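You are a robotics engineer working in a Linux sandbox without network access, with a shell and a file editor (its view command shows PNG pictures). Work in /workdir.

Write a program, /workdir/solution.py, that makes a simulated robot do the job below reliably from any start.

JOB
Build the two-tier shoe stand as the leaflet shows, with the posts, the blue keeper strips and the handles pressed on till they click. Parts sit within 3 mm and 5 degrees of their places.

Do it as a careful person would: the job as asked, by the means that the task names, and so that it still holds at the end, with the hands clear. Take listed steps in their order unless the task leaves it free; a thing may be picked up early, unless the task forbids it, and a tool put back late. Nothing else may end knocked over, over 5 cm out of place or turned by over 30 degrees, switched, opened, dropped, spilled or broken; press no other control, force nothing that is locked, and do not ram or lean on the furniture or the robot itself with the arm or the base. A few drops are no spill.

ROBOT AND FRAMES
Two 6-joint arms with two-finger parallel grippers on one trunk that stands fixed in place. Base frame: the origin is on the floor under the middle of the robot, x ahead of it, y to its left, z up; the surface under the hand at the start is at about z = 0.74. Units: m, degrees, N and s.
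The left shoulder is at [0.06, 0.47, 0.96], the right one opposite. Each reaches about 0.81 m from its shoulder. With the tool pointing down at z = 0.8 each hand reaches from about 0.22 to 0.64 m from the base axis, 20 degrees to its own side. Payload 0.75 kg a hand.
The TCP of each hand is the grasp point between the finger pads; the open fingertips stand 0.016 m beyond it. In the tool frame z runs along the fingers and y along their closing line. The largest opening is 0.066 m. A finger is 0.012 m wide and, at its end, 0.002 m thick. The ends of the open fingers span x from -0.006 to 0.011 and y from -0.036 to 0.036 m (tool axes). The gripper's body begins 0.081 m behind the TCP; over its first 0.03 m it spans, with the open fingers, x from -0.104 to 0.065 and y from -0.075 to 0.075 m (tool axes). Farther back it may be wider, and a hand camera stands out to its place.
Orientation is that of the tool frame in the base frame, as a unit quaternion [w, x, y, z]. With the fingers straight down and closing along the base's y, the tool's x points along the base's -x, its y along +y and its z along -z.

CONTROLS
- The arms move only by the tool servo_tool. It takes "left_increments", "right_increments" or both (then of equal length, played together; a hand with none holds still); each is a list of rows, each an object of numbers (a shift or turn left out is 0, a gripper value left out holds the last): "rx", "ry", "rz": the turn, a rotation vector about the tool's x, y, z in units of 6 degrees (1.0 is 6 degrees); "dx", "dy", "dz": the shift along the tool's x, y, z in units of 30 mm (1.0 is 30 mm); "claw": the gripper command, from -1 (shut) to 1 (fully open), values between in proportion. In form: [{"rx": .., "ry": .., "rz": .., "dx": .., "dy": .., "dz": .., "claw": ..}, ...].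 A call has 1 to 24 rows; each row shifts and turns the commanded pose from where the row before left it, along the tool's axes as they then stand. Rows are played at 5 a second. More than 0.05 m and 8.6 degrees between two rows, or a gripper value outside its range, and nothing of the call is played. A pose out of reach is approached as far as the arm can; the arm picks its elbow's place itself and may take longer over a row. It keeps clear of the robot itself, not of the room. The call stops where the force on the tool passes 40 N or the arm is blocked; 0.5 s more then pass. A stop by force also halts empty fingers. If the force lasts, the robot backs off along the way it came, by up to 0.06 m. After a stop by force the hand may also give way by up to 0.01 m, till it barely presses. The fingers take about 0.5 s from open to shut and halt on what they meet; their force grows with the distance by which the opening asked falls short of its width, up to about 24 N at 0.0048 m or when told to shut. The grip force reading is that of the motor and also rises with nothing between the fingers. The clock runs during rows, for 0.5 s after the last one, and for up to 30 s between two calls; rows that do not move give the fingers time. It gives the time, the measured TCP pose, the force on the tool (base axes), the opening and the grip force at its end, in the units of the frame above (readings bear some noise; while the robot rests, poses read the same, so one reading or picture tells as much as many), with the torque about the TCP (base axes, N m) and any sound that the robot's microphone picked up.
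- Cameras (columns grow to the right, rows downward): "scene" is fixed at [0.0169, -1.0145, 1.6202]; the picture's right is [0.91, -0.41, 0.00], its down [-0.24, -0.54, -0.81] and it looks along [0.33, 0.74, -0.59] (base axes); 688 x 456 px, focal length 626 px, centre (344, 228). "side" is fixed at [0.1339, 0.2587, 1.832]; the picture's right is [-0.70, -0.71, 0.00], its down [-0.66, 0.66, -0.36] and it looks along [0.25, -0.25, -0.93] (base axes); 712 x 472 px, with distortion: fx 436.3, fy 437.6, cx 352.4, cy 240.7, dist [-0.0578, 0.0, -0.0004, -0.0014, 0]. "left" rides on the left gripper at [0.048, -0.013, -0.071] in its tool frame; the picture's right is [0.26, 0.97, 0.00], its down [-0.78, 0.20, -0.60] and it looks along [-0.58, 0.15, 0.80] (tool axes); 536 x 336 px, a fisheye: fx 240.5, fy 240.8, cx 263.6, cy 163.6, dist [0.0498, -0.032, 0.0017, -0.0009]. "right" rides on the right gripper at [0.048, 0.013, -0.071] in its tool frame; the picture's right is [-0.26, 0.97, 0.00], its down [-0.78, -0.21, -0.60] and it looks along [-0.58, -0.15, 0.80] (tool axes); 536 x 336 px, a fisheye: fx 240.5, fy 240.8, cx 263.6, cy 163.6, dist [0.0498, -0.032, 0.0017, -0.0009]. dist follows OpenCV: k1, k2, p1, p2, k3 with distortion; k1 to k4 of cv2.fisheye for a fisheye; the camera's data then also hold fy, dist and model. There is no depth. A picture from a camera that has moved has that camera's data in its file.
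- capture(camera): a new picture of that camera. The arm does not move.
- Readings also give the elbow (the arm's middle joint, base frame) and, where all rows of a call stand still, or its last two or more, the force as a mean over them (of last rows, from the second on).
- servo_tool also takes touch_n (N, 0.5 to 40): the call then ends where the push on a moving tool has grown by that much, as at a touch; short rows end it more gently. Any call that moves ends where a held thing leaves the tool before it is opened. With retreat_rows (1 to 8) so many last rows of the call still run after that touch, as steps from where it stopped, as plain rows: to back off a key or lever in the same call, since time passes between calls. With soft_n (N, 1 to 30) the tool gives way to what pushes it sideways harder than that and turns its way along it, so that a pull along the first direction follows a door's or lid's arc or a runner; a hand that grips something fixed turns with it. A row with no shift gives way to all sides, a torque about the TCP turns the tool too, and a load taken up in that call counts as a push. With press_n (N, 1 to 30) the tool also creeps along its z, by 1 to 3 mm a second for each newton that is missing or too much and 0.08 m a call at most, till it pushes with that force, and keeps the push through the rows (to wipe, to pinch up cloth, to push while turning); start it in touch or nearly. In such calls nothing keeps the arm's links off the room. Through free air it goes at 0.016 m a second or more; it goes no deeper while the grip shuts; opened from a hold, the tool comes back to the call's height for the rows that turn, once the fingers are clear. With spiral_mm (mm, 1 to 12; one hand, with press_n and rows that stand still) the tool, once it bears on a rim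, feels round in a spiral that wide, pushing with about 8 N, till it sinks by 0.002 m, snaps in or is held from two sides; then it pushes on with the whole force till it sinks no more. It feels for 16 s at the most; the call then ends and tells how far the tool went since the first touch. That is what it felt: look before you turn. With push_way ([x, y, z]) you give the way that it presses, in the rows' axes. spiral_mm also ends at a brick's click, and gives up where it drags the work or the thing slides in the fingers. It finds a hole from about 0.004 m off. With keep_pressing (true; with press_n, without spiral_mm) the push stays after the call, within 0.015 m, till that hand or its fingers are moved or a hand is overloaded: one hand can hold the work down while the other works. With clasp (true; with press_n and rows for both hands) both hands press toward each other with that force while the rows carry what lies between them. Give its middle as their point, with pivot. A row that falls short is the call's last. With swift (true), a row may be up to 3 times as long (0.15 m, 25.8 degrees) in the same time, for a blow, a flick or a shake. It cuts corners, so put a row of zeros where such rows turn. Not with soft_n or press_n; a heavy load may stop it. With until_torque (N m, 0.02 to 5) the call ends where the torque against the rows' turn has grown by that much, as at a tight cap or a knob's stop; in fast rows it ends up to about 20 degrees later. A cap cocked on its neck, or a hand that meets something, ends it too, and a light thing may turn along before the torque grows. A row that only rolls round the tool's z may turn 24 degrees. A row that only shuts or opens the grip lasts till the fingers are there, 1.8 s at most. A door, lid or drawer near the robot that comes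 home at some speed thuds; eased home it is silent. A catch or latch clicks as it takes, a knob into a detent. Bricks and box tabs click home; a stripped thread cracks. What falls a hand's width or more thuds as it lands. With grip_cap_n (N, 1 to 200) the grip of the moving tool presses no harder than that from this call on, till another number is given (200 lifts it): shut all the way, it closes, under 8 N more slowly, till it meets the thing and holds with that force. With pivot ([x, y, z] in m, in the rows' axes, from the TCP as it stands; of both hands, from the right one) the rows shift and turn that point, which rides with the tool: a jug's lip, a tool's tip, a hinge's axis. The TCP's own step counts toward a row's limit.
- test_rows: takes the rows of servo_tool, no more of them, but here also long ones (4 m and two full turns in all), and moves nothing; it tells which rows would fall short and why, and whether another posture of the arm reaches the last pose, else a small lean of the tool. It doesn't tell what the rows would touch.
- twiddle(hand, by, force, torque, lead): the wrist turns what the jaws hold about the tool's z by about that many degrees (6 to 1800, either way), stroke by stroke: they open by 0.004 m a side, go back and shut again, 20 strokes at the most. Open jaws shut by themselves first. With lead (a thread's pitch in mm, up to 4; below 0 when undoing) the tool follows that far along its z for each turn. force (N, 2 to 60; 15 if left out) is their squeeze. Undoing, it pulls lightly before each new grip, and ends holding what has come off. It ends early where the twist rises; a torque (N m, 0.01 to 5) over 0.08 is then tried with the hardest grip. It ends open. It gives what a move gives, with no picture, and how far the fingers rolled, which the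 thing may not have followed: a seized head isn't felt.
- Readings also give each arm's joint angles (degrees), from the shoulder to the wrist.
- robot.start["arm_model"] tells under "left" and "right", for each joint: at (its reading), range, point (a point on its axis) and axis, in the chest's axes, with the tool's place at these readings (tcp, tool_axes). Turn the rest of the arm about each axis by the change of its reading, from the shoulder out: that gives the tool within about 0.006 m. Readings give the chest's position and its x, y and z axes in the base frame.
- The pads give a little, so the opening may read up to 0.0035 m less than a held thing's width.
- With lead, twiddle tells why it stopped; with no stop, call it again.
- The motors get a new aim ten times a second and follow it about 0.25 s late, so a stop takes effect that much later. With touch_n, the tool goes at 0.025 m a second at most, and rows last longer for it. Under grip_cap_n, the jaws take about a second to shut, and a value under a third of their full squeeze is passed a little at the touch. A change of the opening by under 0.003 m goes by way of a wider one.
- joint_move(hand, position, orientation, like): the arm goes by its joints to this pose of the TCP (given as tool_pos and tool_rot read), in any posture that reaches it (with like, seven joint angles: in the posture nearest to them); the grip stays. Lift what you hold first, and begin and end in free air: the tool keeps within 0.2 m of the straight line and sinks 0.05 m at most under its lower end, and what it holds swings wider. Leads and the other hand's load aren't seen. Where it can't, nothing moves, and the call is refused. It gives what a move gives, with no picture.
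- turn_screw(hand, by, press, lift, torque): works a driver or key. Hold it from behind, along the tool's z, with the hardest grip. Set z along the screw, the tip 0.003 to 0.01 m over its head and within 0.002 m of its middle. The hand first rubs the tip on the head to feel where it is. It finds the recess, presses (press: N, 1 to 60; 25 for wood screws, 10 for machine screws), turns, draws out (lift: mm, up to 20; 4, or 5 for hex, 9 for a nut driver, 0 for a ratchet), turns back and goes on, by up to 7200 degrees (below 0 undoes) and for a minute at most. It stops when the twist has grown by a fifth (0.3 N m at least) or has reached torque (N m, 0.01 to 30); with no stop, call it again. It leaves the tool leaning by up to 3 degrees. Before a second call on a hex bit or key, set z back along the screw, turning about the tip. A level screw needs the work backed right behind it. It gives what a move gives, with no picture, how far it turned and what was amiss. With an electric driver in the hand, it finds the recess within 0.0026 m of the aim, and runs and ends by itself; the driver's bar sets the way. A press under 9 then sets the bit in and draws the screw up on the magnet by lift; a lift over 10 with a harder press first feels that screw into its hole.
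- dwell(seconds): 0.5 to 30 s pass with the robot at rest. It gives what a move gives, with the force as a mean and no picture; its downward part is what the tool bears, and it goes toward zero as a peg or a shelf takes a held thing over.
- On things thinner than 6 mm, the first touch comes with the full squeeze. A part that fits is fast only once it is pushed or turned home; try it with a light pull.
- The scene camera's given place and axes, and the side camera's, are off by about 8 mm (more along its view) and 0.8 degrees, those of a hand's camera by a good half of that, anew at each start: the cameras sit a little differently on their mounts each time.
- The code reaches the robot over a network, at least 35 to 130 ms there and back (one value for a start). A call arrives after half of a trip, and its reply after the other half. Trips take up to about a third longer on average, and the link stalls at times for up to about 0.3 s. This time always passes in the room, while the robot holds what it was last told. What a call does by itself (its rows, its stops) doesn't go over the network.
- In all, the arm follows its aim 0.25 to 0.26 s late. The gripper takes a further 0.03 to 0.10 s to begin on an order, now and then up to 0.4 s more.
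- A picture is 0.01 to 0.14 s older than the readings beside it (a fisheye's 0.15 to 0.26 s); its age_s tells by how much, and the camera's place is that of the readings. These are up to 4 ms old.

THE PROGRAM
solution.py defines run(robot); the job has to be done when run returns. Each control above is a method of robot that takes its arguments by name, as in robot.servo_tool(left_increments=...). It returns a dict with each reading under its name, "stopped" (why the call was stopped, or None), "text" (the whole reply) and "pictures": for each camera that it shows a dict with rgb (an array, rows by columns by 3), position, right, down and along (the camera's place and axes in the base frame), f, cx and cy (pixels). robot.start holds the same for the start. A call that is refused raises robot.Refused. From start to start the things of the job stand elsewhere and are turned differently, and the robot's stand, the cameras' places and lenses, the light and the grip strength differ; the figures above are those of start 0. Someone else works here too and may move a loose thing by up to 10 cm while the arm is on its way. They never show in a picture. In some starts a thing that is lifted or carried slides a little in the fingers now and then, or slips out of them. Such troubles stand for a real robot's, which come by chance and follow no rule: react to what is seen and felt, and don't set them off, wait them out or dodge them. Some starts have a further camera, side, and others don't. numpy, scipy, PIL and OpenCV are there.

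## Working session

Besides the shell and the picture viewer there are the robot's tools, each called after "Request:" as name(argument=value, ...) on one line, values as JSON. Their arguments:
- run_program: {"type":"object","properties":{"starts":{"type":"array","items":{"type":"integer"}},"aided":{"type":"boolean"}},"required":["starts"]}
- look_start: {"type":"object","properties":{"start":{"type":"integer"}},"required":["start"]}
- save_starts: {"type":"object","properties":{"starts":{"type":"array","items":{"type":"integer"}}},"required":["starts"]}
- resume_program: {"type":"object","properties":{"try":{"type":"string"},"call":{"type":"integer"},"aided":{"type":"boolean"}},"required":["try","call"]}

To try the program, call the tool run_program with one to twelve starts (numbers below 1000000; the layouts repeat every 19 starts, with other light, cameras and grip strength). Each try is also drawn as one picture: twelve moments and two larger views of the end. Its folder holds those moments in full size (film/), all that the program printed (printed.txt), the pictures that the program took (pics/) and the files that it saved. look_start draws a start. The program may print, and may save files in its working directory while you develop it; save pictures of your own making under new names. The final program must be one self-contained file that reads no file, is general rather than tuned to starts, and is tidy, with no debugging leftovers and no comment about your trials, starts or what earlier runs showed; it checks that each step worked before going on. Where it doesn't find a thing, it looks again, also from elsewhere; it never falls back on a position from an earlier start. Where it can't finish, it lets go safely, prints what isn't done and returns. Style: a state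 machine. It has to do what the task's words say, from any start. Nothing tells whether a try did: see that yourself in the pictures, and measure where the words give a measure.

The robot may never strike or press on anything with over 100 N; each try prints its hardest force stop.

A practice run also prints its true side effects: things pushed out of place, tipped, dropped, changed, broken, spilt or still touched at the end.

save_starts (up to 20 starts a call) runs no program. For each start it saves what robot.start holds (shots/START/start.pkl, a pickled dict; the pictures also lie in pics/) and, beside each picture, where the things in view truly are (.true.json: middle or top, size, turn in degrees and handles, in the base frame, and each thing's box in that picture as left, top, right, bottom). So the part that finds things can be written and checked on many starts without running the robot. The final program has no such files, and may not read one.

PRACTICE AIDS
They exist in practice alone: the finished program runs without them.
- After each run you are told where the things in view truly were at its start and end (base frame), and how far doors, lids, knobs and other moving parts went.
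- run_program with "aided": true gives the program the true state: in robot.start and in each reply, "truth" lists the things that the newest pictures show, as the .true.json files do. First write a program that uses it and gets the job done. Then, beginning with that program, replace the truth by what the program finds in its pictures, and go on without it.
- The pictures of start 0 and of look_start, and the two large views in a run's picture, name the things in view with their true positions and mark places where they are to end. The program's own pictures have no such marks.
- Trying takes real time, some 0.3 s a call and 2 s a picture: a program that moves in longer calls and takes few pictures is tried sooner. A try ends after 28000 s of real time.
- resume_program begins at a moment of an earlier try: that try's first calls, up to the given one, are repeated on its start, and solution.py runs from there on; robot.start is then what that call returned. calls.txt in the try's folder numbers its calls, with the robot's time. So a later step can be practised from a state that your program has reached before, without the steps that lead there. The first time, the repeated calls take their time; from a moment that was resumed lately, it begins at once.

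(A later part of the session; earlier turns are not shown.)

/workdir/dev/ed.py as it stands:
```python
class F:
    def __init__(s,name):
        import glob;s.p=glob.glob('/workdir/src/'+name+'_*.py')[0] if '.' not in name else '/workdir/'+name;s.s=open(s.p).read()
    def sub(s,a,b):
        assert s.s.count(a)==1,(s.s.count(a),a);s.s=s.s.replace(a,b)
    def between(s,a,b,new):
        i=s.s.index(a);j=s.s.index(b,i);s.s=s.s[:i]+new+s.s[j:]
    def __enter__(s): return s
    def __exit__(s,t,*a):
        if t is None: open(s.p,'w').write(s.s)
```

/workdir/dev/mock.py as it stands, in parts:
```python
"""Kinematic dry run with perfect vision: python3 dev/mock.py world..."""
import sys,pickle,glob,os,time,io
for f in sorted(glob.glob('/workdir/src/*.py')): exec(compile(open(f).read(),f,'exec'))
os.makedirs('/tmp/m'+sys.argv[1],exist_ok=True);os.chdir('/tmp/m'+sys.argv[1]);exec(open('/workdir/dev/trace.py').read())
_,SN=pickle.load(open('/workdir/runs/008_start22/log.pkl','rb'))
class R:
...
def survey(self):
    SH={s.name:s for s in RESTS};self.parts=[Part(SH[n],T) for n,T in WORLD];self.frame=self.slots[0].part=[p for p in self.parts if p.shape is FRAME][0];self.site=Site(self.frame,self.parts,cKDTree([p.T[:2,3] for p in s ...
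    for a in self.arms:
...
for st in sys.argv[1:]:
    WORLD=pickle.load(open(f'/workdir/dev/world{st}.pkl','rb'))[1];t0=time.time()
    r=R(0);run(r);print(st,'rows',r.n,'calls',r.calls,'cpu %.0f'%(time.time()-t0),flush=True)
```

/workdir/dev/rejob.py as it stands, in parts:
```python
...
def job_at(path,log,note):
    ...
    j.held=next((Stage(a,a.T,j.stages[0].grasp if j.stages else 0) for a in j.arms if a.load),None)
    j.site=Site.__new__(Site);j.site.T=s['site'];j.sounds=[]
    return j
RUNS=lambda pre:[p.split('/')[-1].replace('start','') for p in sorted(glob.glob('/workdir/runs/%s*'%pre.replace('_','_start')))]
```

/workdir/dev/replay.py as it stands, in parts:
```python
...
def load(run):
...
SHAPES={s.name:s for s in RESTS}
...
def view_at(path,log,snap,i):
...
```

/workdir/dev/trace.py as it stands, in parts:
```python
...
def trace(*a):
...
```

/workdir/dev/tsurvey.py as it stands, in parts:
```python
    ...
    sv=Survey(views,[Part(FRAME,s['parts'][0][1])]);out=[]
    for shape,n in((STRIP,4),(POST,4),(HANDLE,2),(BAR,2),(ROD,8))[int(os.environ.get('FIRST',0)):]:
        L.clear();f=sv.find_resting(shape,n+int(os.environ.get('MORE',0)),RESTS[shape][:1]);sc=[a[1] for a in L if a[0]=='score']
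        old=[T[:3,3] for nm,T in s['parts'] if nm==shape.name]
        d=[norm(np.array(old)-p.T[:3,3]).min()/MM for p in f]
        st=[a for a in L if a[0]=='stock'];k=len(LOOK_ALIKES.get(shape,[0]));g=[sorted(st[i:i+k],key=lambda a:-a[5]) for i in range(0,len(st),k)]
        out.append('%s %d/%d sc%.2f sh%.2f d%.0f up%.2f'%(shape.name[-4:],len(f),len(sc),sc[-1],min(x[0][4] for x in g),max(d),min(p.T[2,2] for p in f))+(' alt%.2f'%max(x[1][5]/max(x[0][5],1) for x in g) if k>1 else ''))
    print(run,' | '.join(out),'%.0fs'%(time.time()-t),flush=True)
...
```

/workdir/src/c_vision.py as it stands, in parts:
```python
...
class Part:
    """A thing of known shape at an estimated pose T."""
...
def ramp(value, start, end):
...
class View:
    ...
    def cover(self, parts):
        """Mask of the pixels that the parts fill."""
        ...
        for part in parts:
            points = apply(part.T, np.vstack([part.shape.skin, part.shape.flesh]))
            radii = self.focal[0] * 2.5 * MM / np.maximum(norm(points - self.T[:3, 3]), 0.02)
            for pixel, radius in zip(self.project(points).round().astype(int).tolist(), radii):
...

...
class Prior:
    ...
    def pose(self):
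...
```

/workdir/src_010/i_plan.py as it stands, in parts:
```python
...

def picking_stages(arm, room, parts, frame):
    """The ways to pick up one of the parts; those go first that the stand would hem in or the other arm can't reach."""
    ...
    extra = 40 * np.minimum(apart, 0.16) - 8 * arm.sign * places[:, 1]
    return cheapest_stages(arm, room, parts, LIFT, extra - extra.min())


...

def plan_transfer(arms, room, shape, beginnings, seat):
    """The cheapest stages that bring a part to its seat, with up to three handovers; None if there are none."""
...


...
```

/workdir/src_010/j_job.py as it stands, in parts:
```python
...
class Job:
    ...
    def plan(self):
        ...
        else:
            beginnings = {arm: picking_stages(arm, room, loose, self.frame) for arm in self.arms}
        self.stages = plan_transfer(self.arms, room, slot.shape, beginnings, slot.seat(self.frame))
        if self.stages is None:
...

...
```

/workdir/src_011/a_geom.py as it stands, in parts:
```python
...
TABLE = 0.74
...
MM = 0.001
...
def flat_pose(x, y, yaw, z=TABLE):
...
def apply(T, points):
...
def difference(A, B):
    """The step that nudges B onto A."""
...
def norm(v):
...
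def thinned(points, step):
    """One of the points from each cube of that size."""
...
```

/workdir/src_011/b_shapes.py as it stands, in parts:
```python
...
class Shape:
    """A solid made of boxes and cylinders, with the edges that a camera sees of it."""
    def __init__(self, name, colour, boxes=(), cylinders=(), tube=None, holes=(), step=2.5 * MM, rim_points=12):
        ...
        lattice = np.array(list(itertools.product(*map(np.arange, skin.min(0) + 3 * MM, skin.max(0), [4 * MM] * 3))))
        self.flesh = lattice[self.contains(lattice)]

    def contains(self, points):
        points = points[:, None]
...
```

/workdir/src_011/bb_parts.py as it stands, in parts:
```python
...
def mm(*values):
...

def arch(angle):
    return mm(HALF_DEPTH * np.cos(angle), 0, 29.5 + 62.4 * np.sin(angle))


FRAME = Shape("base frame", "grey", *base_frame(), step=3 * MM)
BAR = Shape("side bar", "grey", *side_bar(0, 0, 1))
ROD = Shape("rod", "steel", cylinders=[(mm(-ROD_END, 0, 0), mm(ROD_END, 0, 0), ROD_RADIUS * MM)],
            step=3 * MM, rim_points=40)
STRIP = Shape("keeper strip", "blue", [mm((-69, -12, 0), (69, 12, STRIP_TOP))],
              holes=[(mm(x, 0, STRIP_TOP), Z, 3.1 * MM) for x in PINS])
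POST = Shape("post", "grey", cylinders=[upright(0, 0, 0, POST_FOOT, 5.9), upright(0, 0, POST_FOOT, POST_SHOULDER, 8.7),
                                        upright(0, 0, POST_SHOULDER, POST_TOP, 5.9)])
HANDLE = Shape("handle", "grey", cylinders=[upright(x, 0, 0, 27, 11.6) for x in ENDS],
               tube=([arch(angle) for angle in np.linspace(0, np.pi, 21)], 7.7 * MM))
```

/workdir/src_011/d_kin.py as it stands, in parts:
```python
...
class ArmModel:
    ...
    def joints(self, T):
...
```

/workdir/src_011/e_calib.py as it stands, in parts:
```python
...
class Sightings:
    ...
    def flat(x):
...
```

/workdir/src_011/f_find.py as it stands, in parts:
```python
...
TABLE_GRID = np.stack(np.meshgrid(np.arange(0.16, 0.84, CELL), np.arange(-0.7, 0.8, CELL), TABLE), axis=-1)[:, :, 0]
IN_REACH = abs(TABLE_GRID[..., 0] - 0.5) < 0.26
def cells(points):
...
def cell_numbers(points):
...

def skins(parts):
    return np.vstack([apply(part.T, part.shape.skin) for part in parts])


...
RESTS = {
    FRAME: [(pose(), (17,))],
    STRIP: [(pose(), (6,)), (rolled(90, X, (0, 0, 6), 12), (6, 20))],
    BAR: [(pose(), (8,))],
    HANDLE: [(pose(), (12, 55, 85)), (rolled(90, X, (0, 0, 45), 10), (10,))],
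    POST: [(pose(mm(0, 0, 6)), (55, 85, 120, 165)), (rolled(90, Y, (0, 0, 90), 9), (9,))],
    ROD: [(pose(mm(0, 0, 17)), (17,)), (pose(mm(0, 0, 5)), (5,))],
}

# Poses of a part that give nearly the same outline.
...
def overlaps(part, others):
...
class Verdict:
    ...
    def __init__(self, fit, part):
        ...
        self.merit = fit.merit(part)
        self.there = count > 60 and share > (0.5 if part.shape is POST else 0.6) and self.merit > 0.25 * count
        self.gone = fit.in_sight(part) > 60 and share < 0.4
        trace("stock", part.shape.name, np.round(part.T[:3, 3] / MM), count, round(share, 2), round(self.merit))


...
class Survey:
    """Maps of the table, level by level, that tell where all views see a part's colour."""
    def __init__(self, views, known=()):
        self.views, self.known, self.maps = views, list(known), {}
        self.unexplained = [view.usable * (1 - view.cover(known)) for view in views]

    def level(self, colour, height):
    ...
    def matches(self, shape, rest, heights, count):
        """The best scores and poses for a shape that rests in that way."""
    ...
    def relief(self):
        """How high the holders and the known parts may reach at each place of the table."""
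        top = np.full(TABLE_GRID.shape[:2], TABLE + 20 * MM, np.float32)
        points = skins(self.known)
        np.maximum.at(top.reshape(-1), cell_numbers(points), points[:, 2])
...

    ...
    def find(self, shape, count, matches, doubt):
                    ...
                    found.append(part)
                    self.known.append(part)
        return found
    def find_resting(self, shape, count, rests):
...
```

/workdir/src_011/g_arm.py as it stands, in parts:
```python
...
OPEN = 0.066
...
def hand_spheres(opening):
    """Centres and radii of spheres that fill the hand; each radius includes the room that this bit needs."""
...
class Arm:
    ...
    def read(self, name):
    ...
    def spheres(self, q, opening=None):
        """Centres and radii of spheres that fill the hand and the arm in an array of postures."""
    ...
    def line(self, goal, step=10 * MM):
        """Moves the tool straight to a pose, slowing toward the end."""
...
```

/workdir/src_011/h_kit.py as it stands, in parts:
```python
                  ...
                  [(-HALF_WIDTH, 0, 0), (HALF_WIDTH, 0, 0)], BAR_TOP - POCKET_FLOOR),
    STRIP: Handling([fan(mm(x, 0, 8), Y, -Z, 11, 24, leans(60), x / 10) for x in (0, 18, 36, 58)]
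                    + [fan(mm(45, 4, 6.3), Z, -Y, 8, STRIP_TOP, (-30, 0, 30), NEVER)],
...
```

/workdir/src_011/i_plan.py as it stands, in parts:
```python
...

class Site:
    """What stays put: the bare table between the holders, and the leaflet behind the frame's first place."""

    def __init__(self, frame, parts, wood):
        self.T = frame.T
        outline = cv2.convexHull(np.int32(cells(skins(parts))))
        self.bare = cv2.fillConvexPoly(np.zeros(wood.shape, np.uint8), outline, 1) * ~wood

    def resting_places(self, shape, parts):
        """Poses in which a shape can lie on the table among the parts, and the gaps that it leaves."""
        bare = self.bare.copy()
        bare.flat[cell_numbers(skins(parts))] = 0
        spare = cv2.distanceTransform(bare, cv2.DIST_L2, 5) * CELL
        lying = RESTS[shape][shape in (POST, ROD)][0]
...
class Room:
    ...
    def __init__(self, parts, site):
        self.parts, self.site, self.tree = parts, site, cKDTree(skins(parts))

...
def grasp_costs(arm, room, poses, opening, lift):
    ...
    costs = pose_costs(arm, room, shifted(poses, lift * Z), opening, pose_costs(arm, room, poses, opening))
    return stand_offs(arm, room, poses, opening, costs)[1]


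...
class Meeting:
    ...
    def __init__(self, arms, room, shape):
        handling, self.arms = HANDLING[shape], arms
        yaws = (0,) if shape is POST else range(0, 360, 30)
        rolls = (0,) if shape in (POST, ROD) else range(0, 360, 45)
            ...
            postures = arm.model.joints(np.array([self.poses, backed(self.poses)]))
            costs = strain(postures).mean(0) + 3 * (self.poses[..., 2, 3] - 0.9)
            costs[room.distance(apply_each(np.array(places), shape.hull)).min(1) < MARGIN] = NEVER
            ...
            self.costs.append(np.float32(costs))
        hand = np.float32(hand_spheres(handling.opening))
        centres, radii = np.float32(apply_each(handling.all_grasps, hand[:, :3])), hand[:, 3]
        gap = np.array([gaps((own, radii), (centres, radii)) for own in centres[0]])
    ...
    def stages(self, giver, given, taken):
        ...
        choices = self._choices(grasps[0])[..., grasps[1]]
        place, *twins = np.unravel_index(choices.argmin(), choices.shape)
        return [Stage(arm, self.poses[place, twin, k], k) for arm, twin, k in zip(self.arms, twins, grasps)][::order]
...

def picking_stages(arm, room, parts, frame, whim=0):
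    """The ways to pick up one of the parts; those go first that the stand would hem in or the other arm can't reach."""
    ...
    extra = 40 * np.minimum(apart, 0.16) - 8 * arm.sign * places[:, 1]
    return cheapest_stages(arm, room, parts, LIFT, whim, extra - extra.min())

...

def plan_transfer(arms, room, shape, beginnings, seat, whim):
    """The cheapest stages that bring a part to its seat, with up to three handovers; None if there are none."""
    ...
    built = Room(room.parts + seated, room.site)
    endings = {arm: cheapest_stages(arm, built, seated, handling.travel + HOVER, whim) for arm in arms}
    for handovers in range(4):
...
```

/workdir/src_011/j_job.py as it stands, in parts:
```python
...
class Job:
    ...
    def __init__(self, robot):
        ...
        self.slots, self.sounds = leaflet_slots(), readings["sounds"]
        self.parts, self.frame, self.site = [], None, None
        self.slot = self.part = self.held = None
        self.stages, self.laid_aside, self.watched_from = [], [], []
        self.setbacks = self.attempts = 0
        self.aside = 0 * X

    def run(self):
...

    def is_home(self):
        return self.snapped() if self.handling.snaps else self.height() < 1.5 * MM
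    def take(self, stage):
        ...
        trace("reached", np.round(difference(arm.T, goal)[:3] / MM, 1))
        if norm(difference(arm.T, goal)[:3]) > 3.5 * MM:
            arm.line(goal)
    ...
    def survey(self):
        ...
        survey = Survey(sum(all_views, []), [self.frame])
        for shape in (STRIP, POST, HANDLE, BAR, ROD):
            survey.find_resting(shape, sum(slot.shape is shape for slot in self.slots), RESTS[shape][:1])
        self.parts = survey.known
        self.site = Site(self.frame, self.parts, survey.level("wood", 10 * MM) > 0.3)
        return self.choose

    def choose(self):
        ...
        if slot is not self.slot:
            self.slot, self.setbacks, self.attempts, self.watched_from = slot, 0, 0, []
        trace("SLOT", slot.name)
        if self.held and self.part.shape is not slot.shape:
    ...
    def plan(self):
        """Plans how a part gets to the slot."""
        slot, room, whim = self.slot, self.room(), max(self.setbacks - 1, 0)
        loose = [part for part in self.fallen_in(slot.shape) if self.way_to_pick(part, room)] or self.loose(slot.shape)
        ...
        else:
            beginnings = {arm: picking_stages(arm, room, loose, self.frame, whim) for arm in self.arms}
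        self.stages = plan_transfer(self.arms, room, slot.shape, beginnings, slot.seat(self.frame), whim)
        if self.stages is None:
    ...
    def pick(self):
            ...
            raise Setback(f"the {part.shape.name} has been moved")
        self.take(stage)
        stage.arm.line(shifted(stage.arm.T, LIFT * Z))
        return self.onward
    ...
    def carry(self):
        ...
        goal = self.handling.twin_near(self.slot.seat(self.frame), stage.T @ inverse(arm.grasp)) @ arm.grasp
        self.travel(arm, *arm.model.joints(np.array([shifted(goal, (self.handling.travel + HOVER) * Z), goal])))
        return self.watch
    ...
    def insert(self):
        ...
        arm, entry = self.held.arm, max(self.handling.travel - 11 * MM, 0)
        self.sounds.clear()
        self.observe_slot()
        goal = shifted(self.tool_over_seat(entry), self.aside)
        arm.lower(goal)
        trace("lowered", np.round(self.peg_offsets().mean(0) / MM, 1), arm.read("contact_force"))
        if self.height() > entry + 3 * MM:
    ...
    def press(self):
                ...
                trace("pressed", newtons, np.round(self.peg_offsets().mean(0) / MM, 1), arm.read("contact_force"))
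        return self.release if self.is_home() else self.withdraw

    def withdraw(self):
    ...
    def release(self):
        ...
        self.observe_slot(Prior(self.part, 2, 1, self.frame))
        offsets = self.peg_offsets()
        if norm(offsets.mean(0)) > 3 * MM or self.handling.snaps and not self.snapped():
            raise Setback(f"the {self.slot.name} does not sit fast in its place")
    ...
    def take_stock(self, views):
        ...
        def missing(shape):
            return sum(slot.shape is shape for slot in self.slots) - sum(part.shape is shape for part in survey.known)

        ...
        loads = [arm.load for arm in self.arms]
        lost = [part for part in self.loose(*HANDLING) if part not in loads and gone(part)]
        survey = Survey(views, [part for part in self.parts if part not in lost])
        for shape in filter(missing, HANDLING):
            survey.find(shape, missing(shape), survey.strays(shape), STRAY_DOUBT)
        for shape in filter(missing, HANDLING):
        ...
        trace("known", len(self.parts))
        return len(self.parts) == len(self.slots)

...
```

```bash
cd /workdir; export OMP_NUM_THREADS=1 OPENBLAS_NUM_THREADS=1; python3 - <<'E'
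exec(open('dev/ed.py').read())
with F('b') as f:
    f.sub('''        self.flesh = lattice[self.contains(lattice)]
''','''        self.flesh = lattice[self.contains(lattice)]
        self.filling = thinned(np.vstack([self.skin, self.flesh]), 4 * MM)
''')
with F('bb') as f:
    f.sub('''def arch(angle):''','''def rod_rack():
    cuts = [-125] + [31 * (k - 3.5) + side for k in range(8) for side in (-5.5, 5.5)] + [125]
    spans = [(-125, 125, 0, 12)] + [(a, b, 12, 18) for a, b in zip(cuts[::2], cuts[1::2])]
    rails = [mm((a, y - 12, low), (b, y + 12, high)) for a, b, low, high in spans for y in (-102, 102)]
    return rails + [mm((-10, -102, 0), (10, 102, 8))]


def arch(angle):''')
    f.s=f.s.rstrip('\n')+'''
HOLDERS = [Shape("post holder", "wood", [mm((-110, -25, 0), (110, 25, 26))], step=3 * MM),
           Shape("rod rack", "wood", rod_rack(), step=4 * MM)]


'''
with F('c') as f:
    f.sub('np.vstack([part.shape.skin, part.shape.flesh]))','part.shape.filling)')
    f.sub('self.focal[0] * 2.5 * MM','self.focal[0] * 2.8 * MM')
with F('f') as f:
    f.sub('''def skins(parts):
    return np.vstack([apply(part.T, part.shape.skin) for part in parts])''','''def filling(parts):
    return np.vstack([apply(part.T, part.shape.filling) for part in parts])''')
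    f.sub('''        """How high the holders and the known parts may reach at each place of the table."""
        top = np.full(TABLE_GRID.shape[:2], TABLE + 20 * MM, np.float32)
        points = skins(self.known)''','''        """How high the known parts reach at each place of the table."""
        top, points = np.full(TABLE_GRID.shape[:2], TABLE + 10 * MM, np.float32), filling(self.known)''')
    f.sub('''    ROD: [(pose(mm(0, 0, 17)), (17,)), (pose(mm(0, 0, 5)), (5,))],
''','''    ROD: [(pose(mm(0, 0, 17)), (17,)), (pose(mm(0, 0, 5)), (5,))],
    **{holder: [(pose(), (7,))] for holder in HOLDERS},
''')
with F('h') as f:
    f.sub('Y, -Z, 11, 24, leans(60)','Y, -Z, 13, 24, leans(60)')
with F('i') as f:
    f.between('class Site:','    def resting_places','''class Site:
    """What stays put: the patch of table with the kit on it, and the leaflet behind the frame's first place."""

    def __init__(self, frame, parts):
        outline = cv2.convexHull(np.int32(cells(filling(parts))))
        self.T, self.patch = frame.T, cv2.fillConvexPoly(np.zeros(IN_REACH.shape, np.uint8), outline, 1)
        self.mishaps = []

    def misgivings(self, poses):
        """A cost for tool poses like those at which something went wrong."""
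        return sum(4 * ramp((abs(poses - T) * (0.1, 0.1, 0.1, 1)).max((-1, -2)), 0.06, 0.02) for T in self.mishaps)

''')
    f.sub('bare = self.bare.copy()','bare = self.patch.copy()')
    f.sub('cell_numbers(skins(parts))','cell_numbers(filling(parts))')
    f.sub('cKDTree(skins(parts))','cKDTree(filling(parts))')
    f.sub('''    return stand_offs(arm, room, poses, opening, costs)[1]
''','''    return stand_offs(arm, room, poses, opening, costs)[1] + room.site.misgivings(poses)
''')
    f.sub('''costs = strain(postures).mean(0) + 3 * (self.poses[..., 2, 3] - 0.9)''','''costs = strain(postures).mean(0) + 3 * (self.poses[..., 2, 3] - 0.9) + room.site.misgivings(self.poses)''')
    f.sub('''        hand = np.float32(hand_spheres(handling.opening))
''','''        hand = hand_spheres(handling.opening)
        hand = np.float32(np.vstack([hand, hand[hand[:, 3] > 25 * MM] - (0, 0, STAND_OFF, 0)]))
''')
    f.between('        place, *twins = np.unravel_index(choices.argmin()','def picking_stages','''        likely = np.argsort(choices, axis=None)[:60]
        places, *twins = np.unravel_index(likely, choices.shape)
        poses = [self.poses[places, twin, k] for twin, k in zip(twins, grasps)]
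        gap = gaps(*(arm.spheres(arm.model.joints(np.array([T, backed(T)][::arm.sign])), self.opening)
                     for arm, T in zip(self.arms, poses)))
        best = np.argmin(choices.flat[likely] + 20 * ramp(gap.min(0), MARGIN, -MARGIN))
        return [Stage(arm, T[best], k) for arm, T, k in zip(self.arms, poses, grasps)][::order]


def cheapest_stages(arm, room, parts, lift, extra_costs=0):
    """For each grasp: its least cost on any of the parts, and the stage that has it."""
    handling = HANDLING[parts[0].shape]
    poses = np.concatenate([part.T @ handling.all_grasps for part in parts])
    costs = grasp_costs(arm, room, poses, handling.opening, lift) + np.repeat(extra_costs, len(handling.twins))[:, None]
    return [(costs[best, k], [Stage(arm, poses[best, k], k, parts[best // len(handling.twins)])])
            for k, best in enumerate(costs.argmin(0))]


''')
    f.sub('''        handling, self.arms = HANDLING[shape], arms
''','''        handling = HANDLING[shape]
        self.arms, self.opening = arms, handling.opening
''')
    f.sub('def picking_stages(arm, room, parts, frame, whim=0):','def picking_stages(arm, room, parts, frame):')
    f.sub('LIFT, whim, extra - extra.min())','LIFT, extra - extra.min())')
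    f.sub('beginnings, seat, whim):','beginnings, seat):')
    f.sub('handling.travel + HOVER, whim)','handling.travel + HOVER)')
with F('j') as f:
    f.sub('slot, room, whim = self.slot, self.room(), max(self.setbacks - 1, 0)','slot, room = self.slot, self.room()')
    f.sub('self.frame, whim) for arm','self.frame) for arm')
    f.sub('slot.seat(self.frame), whim)','slot.seat(self.frame))')
    f.sub('''        for shape in (STRIP, POST, HANDLE, BAR, ROD):
            survey.find_resting(shape, sum(slot.shape is shape for slot in self.slots), RESTS[shape][:1])
        self.parts = survey.known
        self.site = Site(self.frame, self.parts, survey.level("wood", 10 * MM) > 0.3)
''','''        for shape in (STRIP, POST, HANDLE, BAR, ROD, *HOLDERS):
            survey.find_resting(shape, self.kit.count(shape), RESTS[shape][:1])
        self.parts, self.site = survey.known, Site(self.frame, survey.known)
''')
    f.sub('''        self.parts, self.frame, self.site = [], None, None
''','''        self.kit = [slot.shape for slot in self.slots] + HOLDERS
        self.parts, self.frame, self.site = [], None, None
''')
    f.sub('''            self.slot, self.setbacks, self.attempts, self.watched_from = slot, 0, 0, []
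''','''            self.slot, self.setbacks, self.attempts = slot, 0, 0
            self.watched_from, self.site.mishaps = [], []
''')
    f.sub('''        self.take(stage)
        stage.arm.line(''','''        self.sounds.clear()
        self.take(stage)
        if part.shape is self.slot.shape and self.is_placed():
            return self.press
        stage.arm.line(''')
    f.sub('''    def is_home(self):''','''    def is_placed(self):
        """Whether the part is at its seat; lengthwise, the pegs or pockets leave it no choice."""
        along, *across = self.peg_offsets().mean(0) @ self.seat()[:3, :3]
        return norm(across) < 3 * MM and abs(along) < 10 * MM

    def is_home(self):''')
    f.sub('''        return self.release if self.is_home() else self.withdraw
''','''        needs_new_grip = self.is_placed() and (self.attempts + self.setbacks) % 2
        return self.release if self.is_home() or needs_new_grip else self.withdraw
''')
    f.sub('''        offsets = self.peg_offsets()
        if norm(offsets.mean(0)) > 3 * MM or self.handling''','''        if not self.is_placed() or self.handling''')
    f.sub('''            self.held = None
        for arm in self.arms:
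            if arm.opening < OPEN and not''','''            self.held = None
        elif self.stages:
            self.site.mishaps.append(self.stages[0].T)
        for arm in self.arms:
            if arm.opening < OPEN and not''')
    f.sub('''return sum(slot.shape is shape for slot in self.slots) - sum(part.shape''','''return self.kit.count(shape) - sum(part.shape''')
    f.sub('''lost = [part for part in self.loose(*HANDLING) if''','''lost = [part for part in self.loose(*RESTS) if''')
    f.sub('''        for shape in filter(missing, HANDLING):
            survey.find_resting(''','''        for shape in filter(missing, RESTS):
            survey.find_resting(''')
    f.sub('return len(self.parts) == len(self.slots)','return len(self.parts) == len(self.kit)')
with F('dev/tsurvey.py') as f:
    f.sub('(ROD,8))[','(ROD,8),(HOLDERS[0],1),(HOLDERS[1],1))[')
    f.sub("old=[T[:3,3] for nm,T in s['parts'] if nm==shape.name]","old=[T[:3,3] for nm,T in s['parts'] if nm==shape.name] or [np.mean([T[:3,3] for nm,T in s['parts'] if nm==shape.name.split()[0]],0)*(1,1,0)+Z*TABLE]")
    f.sub("max(d),min(p.T[2,2] for p in f))","max(d,default=-1),min((p.T[2,2] for p in f),default=0))")
E
(python3 dev/tsurvey.py 011 > /tmp/s11.txt 2>&1 &) ; timeout 570 python3 dev/tsurvey.py 009 > /tmp/s09.txt 2>&1; sleep 100; cat /tmp/s11.txt /tmp/s09.txt | sed 's/ up1.00//g; s/ alt[0-9.]*//g'
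```

```text
Traceback (most recent call last):
  File "/workdir/dev/tsurvey.py", line 12, in <module>
    out.append('%s %d/%d sc%.2f sh%.2f d%.0f up%.2f'%(shape.name[-4:],len(f),len(sc),sc[-1],min(x[0][4] for x in g),max(d,default=-1),min((p.T[2,2] for p in f),default=0))+('%.2f'%max(x[1][5]/max(x[0][5],1) for x in g) if k>1 else ''))
                                                                                     ~~^^^^
IndexError: list index out of range
Traceback (most recent call last):
  File "/workdir/dev/tsurvey.py", line 12, in <module>
    out.append('%s %d/%d sc%.2f sh%.2f d%.0f up%.2f'%(shape.name[-4:],len(f),len(sc),sc[-1],min(x[0][4] for x in g),max(d,default=-1),min((p.T[2,2] for p in f),default=0))+('%.2f'%max(x[1][5]/max(x[0][5],1) for x in g) if k>1 else ''))
                                                                                     ~~^^^^
IndexError: list index out of range
```

```bash
cd /workdir; export OMP_NUM_THREADS=1 OPENBLAS_NUM_THREADS=1; python3 - <<'E'
exec(open('dev/ed.py').read())
with F('f') as f:
    f.between('def overlaps(part, others):','class Verdict','''def overlaps(part, others):
    """Whether much of a part lies where another one is; holders don't count."""
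    points = apply(part.T, part.shape.hull)
    return any(np.mean(cKDTree(filling([other])).query(points)[0] < 5 * MM) > 0.3
               for other in others if "wood" not in (part.shape.colour, other.shape.colour))


''')
E
(python3 dev/tsurvey.py 011 > /tmp/s11.txt 2>&1 &) ; timeout 570 python3 dev/tsurvey.py 009 > /tmp/s09.txt 2>&1; while pgrep -f tsurvey >/dev/null; do sleep 3; done; cat /tmp/s11.txt /tmp/s09.txt | sed 's/ up1.00//g; s/ alt[0-9.]*//g'
```

```text
Traceback (most recent call last):
  File "/workdir/dev/tsurvey.py", line 12, in <module>
    out.append('%s %d/%d sc%.2f sh%.2f d%.0f up%.2f'%(shape.name[-4:],len(f),len(sc),sc[-1],min(x[0][4] for x in g),max(d,default=-1),min((p.T[2,2] for p in f),default=0))+('%.2f'%max(x[1][5]/max(x[0][5],1) for x in g) if k>1 else ''))
                                                                                     ~~^^^^
IndexError: list index out of range
Traceback (most recent call last):
  File "/workdir/dev/tsurvey.py", line 12, in <module>
    out.append('%s %d/%d sc%.2f sh%.2f d%.0f up%.2f'%(shape.name[-4:],len(f),len(sc),sc[-1],min(x[0][4] for x in g),max(d,default=-1),min((p.T[2,2] for p in f),default=0))+('%.2f'%max(x[1][5]/max(x[0][5],1) for x in g) if k>1 else ''))
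                                                                                     ~~^^^^
IndexError: list index out of range
```

```bash
cd /workdir; export OMP_NUM_THREADS=1 OPENBLAS_NUM_THREADS=1; cat > /tmp/h5.py <<'E'
exec(open('/workdir/dev/rejob.py').read())
tiles=[]
for run in ('011_57','009_40'):
    path,log,notes=load(run);s=notes[0][2]
    views=[view_at(path,log,s,i) for i in range(3,notes[0][0]) if log[i][0]=='capture']
    for known in ([Part(FRAME,s['parts'][0][1])],[Part(SHAPES[n],T) for n,T in s['parts']]):
        sv=Survey(views,known);tiles.append(sv.level('wood',.007))
        for h in HOLDERS: print(h.name,[(round(float(a),2),np.round(T[:2,3],3)) for a,T in sv.matches(h,pose(),mm(7),3)])
cv2.imwrite('/workdir/v/m.png',cv2.resize(np.hstack(tiles)*255,None,fx=2,fy=2))
E
python3 /tmp/h5.py
```

```text
post holder [(0.38, array([ 0.328, -0.24 ]))]
rod rack []
post holder [(0.75, array([ 0.324, -0.244])), (0.43, array([0.584, 0.368])), (0.41, array([0.58, 0.4 ]))]
rod rack [(0.53, array([0.48 , 0.376])), (0.32, array([0.484, 0.328])), (0.31, array([0.48 , 0.432]))]
post holder [(0.42, array([ 0.316, -0.232]))]
rod rack []
post holder [(0.78, array([ 0.316, -0.236])), (0.44, array([0.596, 0.348])), (0.42, array([0.6 , 0.38]))]
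rod rack [(0.54, array([0.496, 0.372])), (0.33, array([0.492, 0.324])), (0.3, array([0.5  , 0.424]))][ WARN:0@9.547] global loadsave.cpp:1063 imwrite_ Unsupported depth image for selected encoder is fallbacked to CV_8U.
```

View /workdir/v/m.png

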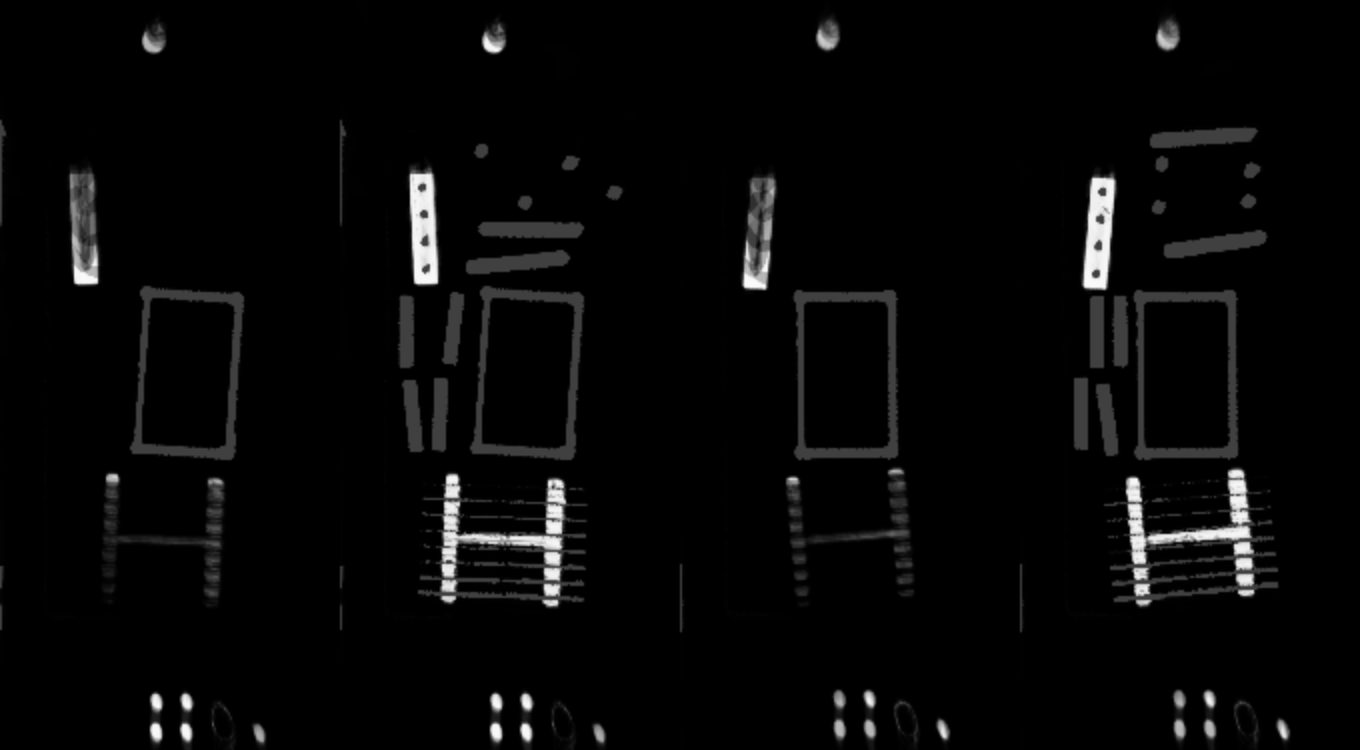

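```bash
cd /workdir; export OMP_NUM_THREADS=1 OPENBLAS_NUM_THREADS=1; python3 - <<'E'
exec(open('dev/ed.py').read())
with F('f') as f:
    f.sub('''        self.views, self.known, self.maps = views, list(known), {}
        self.unexplained = [view.usable * (1 - view.cover(known)) for view in views]
''','''        self.views, self.known, self.maps = views, [], {}
        self.unexplained = [view.usable for view in views]
        self.add(known)

    def add(self, parts):
        self.known += parts
        self.unexplained = [mask * (1 - view.cover(parts)) for view, mask in zip(self.views, self.unexplained)]
        self.maps.clear()
''')
    f.sub('self.known.append(part)','self.add([part])')
E
(python3 dev/tsurvey.py 011 > /tmp/s11.txt 2>&1 &) ; timeout 570 python3 dev/tsurvey.py 009 > /tmp/s09.txt 2>&1; while pgrep -f dev/tsurve[y] >/dev/null; do sleep 3; done; cat /tmp/s11.txt /tmp/s09.txt | sed 's/ up1.00//g; s/ alt[0-9.]*//g'
```

```text
011_57 trip 4/4 sc0.83 sh0.98 d0 | post 4/4 sc0.47 sh0.69 d1 | ndle 2/2 sc0.57 sh0.96 d0 |  bar 2/2 sc0.68 sh0.98 d0 | rod 8/8 sc0.43 sh0.85 d0 | lder 1/1 sc0.75 sh0.91 d0 | rack 1/1 sc0.57 sh0.72 d1 28s
011_58 trip 4/4 sc0.81 sh0.97 d1 | post 4/4 sc0.42 sh0.73 d0 | ndle 2/2 sc0.54 sh0.93 d0 |  bar 2/2 sc0.68 sh0.98 d0 | rod 8/8 sc0.42 sh0.79 d0 | lder 1/1 sc0.74 sh0.91 d1 | rack 1/1 sc0.52 sh0.71 d1 28s
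011_62 trip 4/4 sc0.78 sh0.89 d0 | post 4/4 sc0.47 sh0.67 d0 | ndle 2/2 sc0.54 sh0.97 d0 |  bar 2/2 sc0.70 sh0.91 d0 | rod 8/8 sc0.41 sh0.73 d0 | lder 1/1 sc0.74 sh0.90 d1 | rack 1/1 sc0.55 sh0.72 d1 27s
011_74 trip 4/4 sc0.82 sh0.99 d0 | post 4/4 sc0.39 sh0.64 d0 | ndle 2/2 sc0.54 sh0.96 d0 |  bar 2/2 sc0.68 sh0.98 d0 | rod 8/8 sc0.47 sh0.94 d0 | lder 1/1 sc0.75 sh0.93 d0 | rack 1/1 sc0.57 sh0.75 d1 29s
011_75 trip 4/4 sc0.77 sh0.97 d0 | post 4/4 sc0.42 sh0.63 d0 | ndle 2/2 sc0.52 sh0.93 d0 |  bar 2/2 sc0.72 sh0.97 d0 | rod 8/8 sc0.44 sh0.90 d0 | lder 1/1 sc0.76 sh0.92 d0 | rack 1/1 sc0.56 sh0.75 d1 29s
011_78 trip 4/4 sc0.80 sh0.94 d0 | post 4/4 sc0.42 sh0.65 d0 | ndle 2/2 sc0.49 sh0.93 d0 |  bar 2/2 sc0.71 sh0.84 d0 | rod 8/8 sc0.39 sh0.80 d0 | lder 1/1 sc0.79 sh0.87 d0 | rack 1/1 sc0.55 sh0.71 d1 29s
011_79 trip 4/4 sc0.81 sh0.97 d0 | post 4/4 sc0.42 sh0.58 d0 | ndle 2/2 sc0.46 sh0.95 d0 |  bar 2/2 sc0.72 sh0.96 d0 | rod 8/8 sc0.48 sh0.82 d0 | lder 1/1 sc0.73 sh0.91 d1 | rack 1/1 sc0.55 sh0.64 d1 30s
011_80 trip 4/4 sc0.74 sh0.96 d0 | post 4/4 sc0.43 sh0.65 d0 | ndle 2/2 sc0.55 sh0.88 d0 |  bar 2/2 sc0.72 sh0.98 d0 | rod 8/9 sc0.35 sh0.08 d0 | lder 1/1 sc0.77 sh0.89 d0 | rack 1/1 sc0.48 sh0.64 d1 31s
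011_82 trip 4/4 sc0.72 sh0.82 d0 | post 4/4 sc0.42 sh0.62 d0 | ndle 2/2 sc0.58 sh0.89 d0 |  bar 2/2 sc0.78 sh0.98 d0 | rod 8/10 sc0.34 sh0.02 d1 | lder 1/1 sc0.79 sh0.90 d1 | rack 1/1 sc0.48 sh0.66 d1 31s
011_83 trip 4/4 sc0.75 sh0.94 d0 | post 4/4 sc0.43 sh0.66 d0 | ndle 2/2 sc0.57 sh0.80 d0 |  bar 2/2 sc0.73 sh0.98 d0 | rod 8/9 sc0.34 sh0.11 d0 | lder 1/1 sc0.76 sh0.90 d0 | rack 1/1 sc0.53 sh0.72 d1 28s
009_40 trip 4/4 sc0.83 sh0.96 d0 | post 4/4 sc0.41 sh0.67 d0 | ndle 2/2 sc0.47 sh0.86 d0 |  bar 2/2 sc0.70 sh0.86 d0 | rod 8/8 sc0.43 sh0.82 d1 | lder 1/1 sc0.79 sh0.87 d0 | rack 1/1 sc0.55 sh0.73 d1 33s
009_42 trip 4/4 sc0.75 sh0.89 d0 | post 4/4 sc0.42 sh0.67 d0 | ndle 2/2 sc0.59 sh0.88 d0 |  bar 2/2 sc0.72 sh0.98 d0 | rod 8/9 sc0.37 sh0.03 d1 | lder 1/1 sc0.76 sh0.89 d0 | rack 1/1 sc0.50 sh0.65 d0 32s
009_45 trip 4/4 sc0.82 sh0.98 d0 | post 4/4 sc0.43 sh0.67 d0 | ndle 2/2 sc0.60 sh0.89 d1 |  bar 2/2 sc0.72 sh0.97 d0 | rod 8/8 sc0.36 sh0.86 d1 | lder 1/1 sc0.77 sh0.92 d0 | rack 1/1 sc0.54 sh0.71 d1 28s
009_46 trip 4/4 sc0.85 sh0.97 d0 | post 4/4 sc0.45 sh0.72 d0 | ndle 2/2 sc0.48 sh0.95 d1 |  bar 2/2 sc0.69 sh0.99 d0 | rod 8/8 sc0.46 sh0.86 d1 | lder 1/1 sc0.75 sh0.90 d0 | rack 1/1 sc0.57 sh0.68 d1 31s
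009_47 trip 4/4 sc0.74 sh0.89 d0 | post 4/4 sc0.45 sh0.75 d0 | ndle 2/2 sc0.59 sh0.94 d0 |  bar 2/2 sc0.73 sh0.99 d0 | rod 8/10 sc0.33 sh0.06 d0 | lder 1/1 sc0.76 sh0.93 d0 | rack 1/1 sc0.50 sh0.68 d1 32s
009_48 trip 4/4 sc0.77 sh0.98 d0 | post 4/4 sc0.44 sh0.61 d0 | ndle 2/2 sc0.58 sh0.88 d0 |  bar 2/2 sc0.73 sh0.96 d0 | rod 8/8 sc0.39 sh0.74 d1 | lder 1/1 sc0.77 sh0.89 d1 | rack 1/1 sc0.51 sh0.71 d1 30s
009_51 trip 4/4 sc0.82 sh0.98 d0 | post 4/4 sc0.44 sh0.64 d0 | ndle 2/2 sc0.50 sh0.97 d0 |  bar 2/2 sc0.64 sh0.98 d0 | rod 8/8 sc0.49 sh0.87 d1 | lder 1/1 sc0.75 sh0.84 d0 | rack 1/1 sc0.59 sh0.76 d1 29s
009_52 trip 4/4 sc0.83 sh0.98 d0 | post 4/4 sc0.45 sh0.59 d0 | ndle 2/2 sc0.51 sh0.97 d0 |  bar 2/2 sc0.69 sh0.97 d0 | rod 8/8 sc0.39 sh0.83 d31 | lder 1/1 sc0.76 sh0.88 d0 | rack 1/1 sc0.55 sh0.71 d73 32s
```

```bash
cd /workdir; export OMP_NUM_THREADS=1 OPENBLAS_NUM_THREADS=1; python3 - <<'E'
exec(open('dev/ed.py').read())
with F('f') as f:
    f.sub('''        self.there = count > 60 and share > (0.5 if part.shape is POST else 0.6) and self.merit > 0.25 * count
''','''        partly_hidden = part.shape in (POST, *HOLDERS)
        self.there = count > 60 and share > (0.5 if partly_hidden else 0.6) and self.merit > 0.25 * count
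''')
with F('j') as f:
    f.sub('''        self.parts = survey.known
        trace("known"''','''        self.parts = survey.known + [part for part in lost if part.shape in HOLDERS and missing(part.shape)]
        trace("known"''')
    f.sub('''        if norm(difference(arm.T, goal)[:3]) > 3.5 * MM:''','''        if 3.5 * MM < norm(difference(arm.T, goal)[:3]) < 10 * MM:''')
with F('dev/mock.py') as f:
    f.sub(',cKDTree([p.T[:2,3] for p in self.parts if p.shape is POST]).query(TABLE_GRID[...,:2])[0]<.04)',')')
    f.sub("pickle.load(open(f'/workdir/dev/world{st}.pkl','rb'))[1]","pickle.load(open('/workdir/dev/worlds.pkl','rb'))[int(st)]")
    f.sub("os.makedirs('/tmp/m'+sys.argv[1],exist_ok=True);os.chdir('/tmp/m'+sys.argv[1])","os.makedirs('/tmp/m'+sys.argv[1],exist_ok=True);os.chdir('/tmp/m'+sys.argv[1])")
    f.sub("r=R(0);run(r);","r=R(0);trace('WORLD',st);run(r);")
with F('dev/rejob.py') as f:
    f.sub("j.sounds=[]","j.site.mishaps=[];j.kit=[sl.shape for sl in j.slots]+HOLDERS;j.sounds=[]")
E
cat > /tmp/w.py <<'E'
exec(open('/workdir/dev/rejob.py').read())
W={}
for f in glob.glob('/workdir/dev/world[0-9]*.pkl'): W[int(f.split('world')[1][:-4])%19]=pickle.load(open(f,'rb'))[1]
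for run in RUNS('010')+RUNS('011'): W[int(run[4:])%19]=load(run)[2][0][2]['parts']
path,log,notes=load('009_52');s=notes[0][2];sv=Survey([view_at(path,log,s,i) for i in range(3,notes[0][0]) if log[i][0]=='capture'],[Part(SHAPES[n],T) for n,T in s['parts'] if n!='rod']);trace=lambda*a:0
sv.find_resting(ROD,8,RESTS[ROD][:1]);W[14]=[(p.shape.name,p.T) for p in sv.known]
for k in sorted(W):
    for h in HOLDERS:
        P=np.array([T[:3,3] for n,T in W[k] if n==h.name.split()[0]]);e,w=np.linalg.eigh(np.cov(P[:,:2].T));W[k]=W[k]+[(h.name,flat_pose(*P.mean(0)[:2],np.arctan2(w[1,1],w[0,1])))]
    print(k,len(W[k]),np.round(np.sqrt(abs(e))/MM),end='; ')
pickle.dump(W,open('/workdir/dev/worlds.pkl','wb'))
E
python3 /tmp/w.py
cat > dev/mockall.sh <<'E'
cd /workdir; export OMP_NUM_THREADS=1 OPENBLAS_NUM_THREADS=1
python3 dev/mock.py 0 2 4 6 8 10 12 14 16 18 > /tmp/m1.txt 2>&1 &
python3 dev/mock.py 1 3 5 7 9 11 13 15 17 > /tmp/m2.txt 2>&1; wait
grep -v "is built" /tmp/m1.txt /tmp/m2.txt -h | cut -c1-220 | head -60
cat /tmp/m0/trace.txt /tmp/m1/trace.txt | awk '$3=="WORLD"{printf "\n%s:",$4} $3=="plan"{printf " %.0f",$5} $4=="hand_over"{printf "H"} $4=="set_aside"{printf " A"}'
E
sh dev/mockall.sh
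```

```text
0 23 [ 0. 76.]; 1 23 [ 0. 76.]; 2 23 [ 0. 76.]; 3 23 [ 1. 76.]; 4 23 [ 0. 76.]; 5 23 [ 0. 76.]; 6 23 [ 0. 76.]; 7 23 [ 0. 76.]; 8 23 [ 0. 76.]; 9 23 [ 0. 76.]; 10 23 [ 0. 76.]; 11 23 [ 0. 76.]; 12 23 [ 0. 76.]; 13 23 [ 0. 76.]; 14 23 [ 0. 76.]; 15 23 [ 1. 76.]; 16 23 [ 0. 76.]; 17 23 [ 0. 76.]; 18 23 [ 0. 76.]; 
Still running in the background as job /tmp/bash_jobs.1000/5090ea15b643 (pid 6433).
```

```bash
cd /workdir; cat /tmp/bash_jobs.1000/5090ea15b643/rc 2>/dev/null; cat /tmp/bash_jobs.1000/5090ea15b643/stdout | tail -80; wc -l src/*.py
```

```text
0 23 [ 0. 76.]; 1 23 [ 0. 76.]; 2 23 [ 0. 76.]; 3 23 [ 1. 76.]; 4 23 [ 0. 76.]; 5 23 [ 0. 76.]; 6 23 [ 0. 76.]; 7 23 [ 0. 76.]; 8 23 [ 0. 76.]; 9 23 [ 0. 76.]; 10 23 [ 0. 76.]; 11 23 [ 0. 76.]; 12 23 [ 0. 76.]; 13 23 [ 0. 76.]; 14 23 [ 0. 76.]; 15 23 [ 1. 76.]; 16 23 [ 0. 76.]; 17 23 [ 0. 76.]; 18 23 [ 0. 76.];    105 src/a_geom.py
   112 src/b_shapes.py
    63 src/bb_parts.py
   331 src/c_vision.py
    86 src/d_kin.py
    64 src/e_calib.py
   246 src/f_find.py
   201 src/g_arm.py
   101 src/h_kit.py
   328 src/i_plan.py
   481 src/j_job.py
  2118 total
```

```bash
cd /workdir; cat dev/mockall.sh; cat dev/build.sh; tail -30 /tmp/m1.txt; tail -30 /tmp/m2.txt
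```

```text
cd /workdir; export OMP_NUM_THREADS=1 OPENBLAS_NUM_THREADS=1
python3 dev/mock.py 0 2 4 6 8 10 12 14 16 18 > /tmp/m1.txt 2>&1 &
python3 dev/mock.py 1 3 5 7 9 11 13 15 17 > /tmp/m2.txt 2>&1; wait
grep -v "is built" /tmp/m1.txt /tmp/m2.txt -h | cut -c1-220 | head -60
cat /tmp/m0/trace.txt /tmp/m1/trace.txt | awk '$3=="WORLD"{printf "\n%s:",$4} $3=="plan"{printf " %.0f",$5} $4=="hand_over"{printf "H"} $4=="set_aside"{printf " A"}'
cd /workdir; cat src/*.py dev/trace.py ${1:-/tmp/exp.py} dev/tail.py > solution.py; python3 -m py_compile solution.py
The shoe stand is built.
0 rows 3014 calls 385 cpu 90
The shoe stand is built.
2 rows 2908 calls 383 cpu 92
The shoe stand is built.
4 rows 2918 calls 396 cpu 84
The shoe stand is built.
6 rows 3149 calls 419 cpu 93
The shoe stand is built.
8 rows 2989 calls 401 cpu 96
The shoe stand is built.
10 rows 3103 calls 406 cpu 65
The shoe stand is built.
12 rows 2833 calls 377 cpu 70
The shoe stand is built.
1 rows 2919 calls 385 cpu 84
The shoe stand is built.
3 rows 3047 calls 394 cpu 86
The shoe stand is built.
5 rows 2964 calls 385 cpu 83
The shoe stand is built.
7 rows 3043 calls 400 cpu 81
The shoe stand is built.
9 rows 3277 calls 412 cpu 97
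The shoe stand is built.
11 rows 3082 calls 390 cpu 72
The shoe stand is built.
13 rows 3157 calls 412 cpu 80
```

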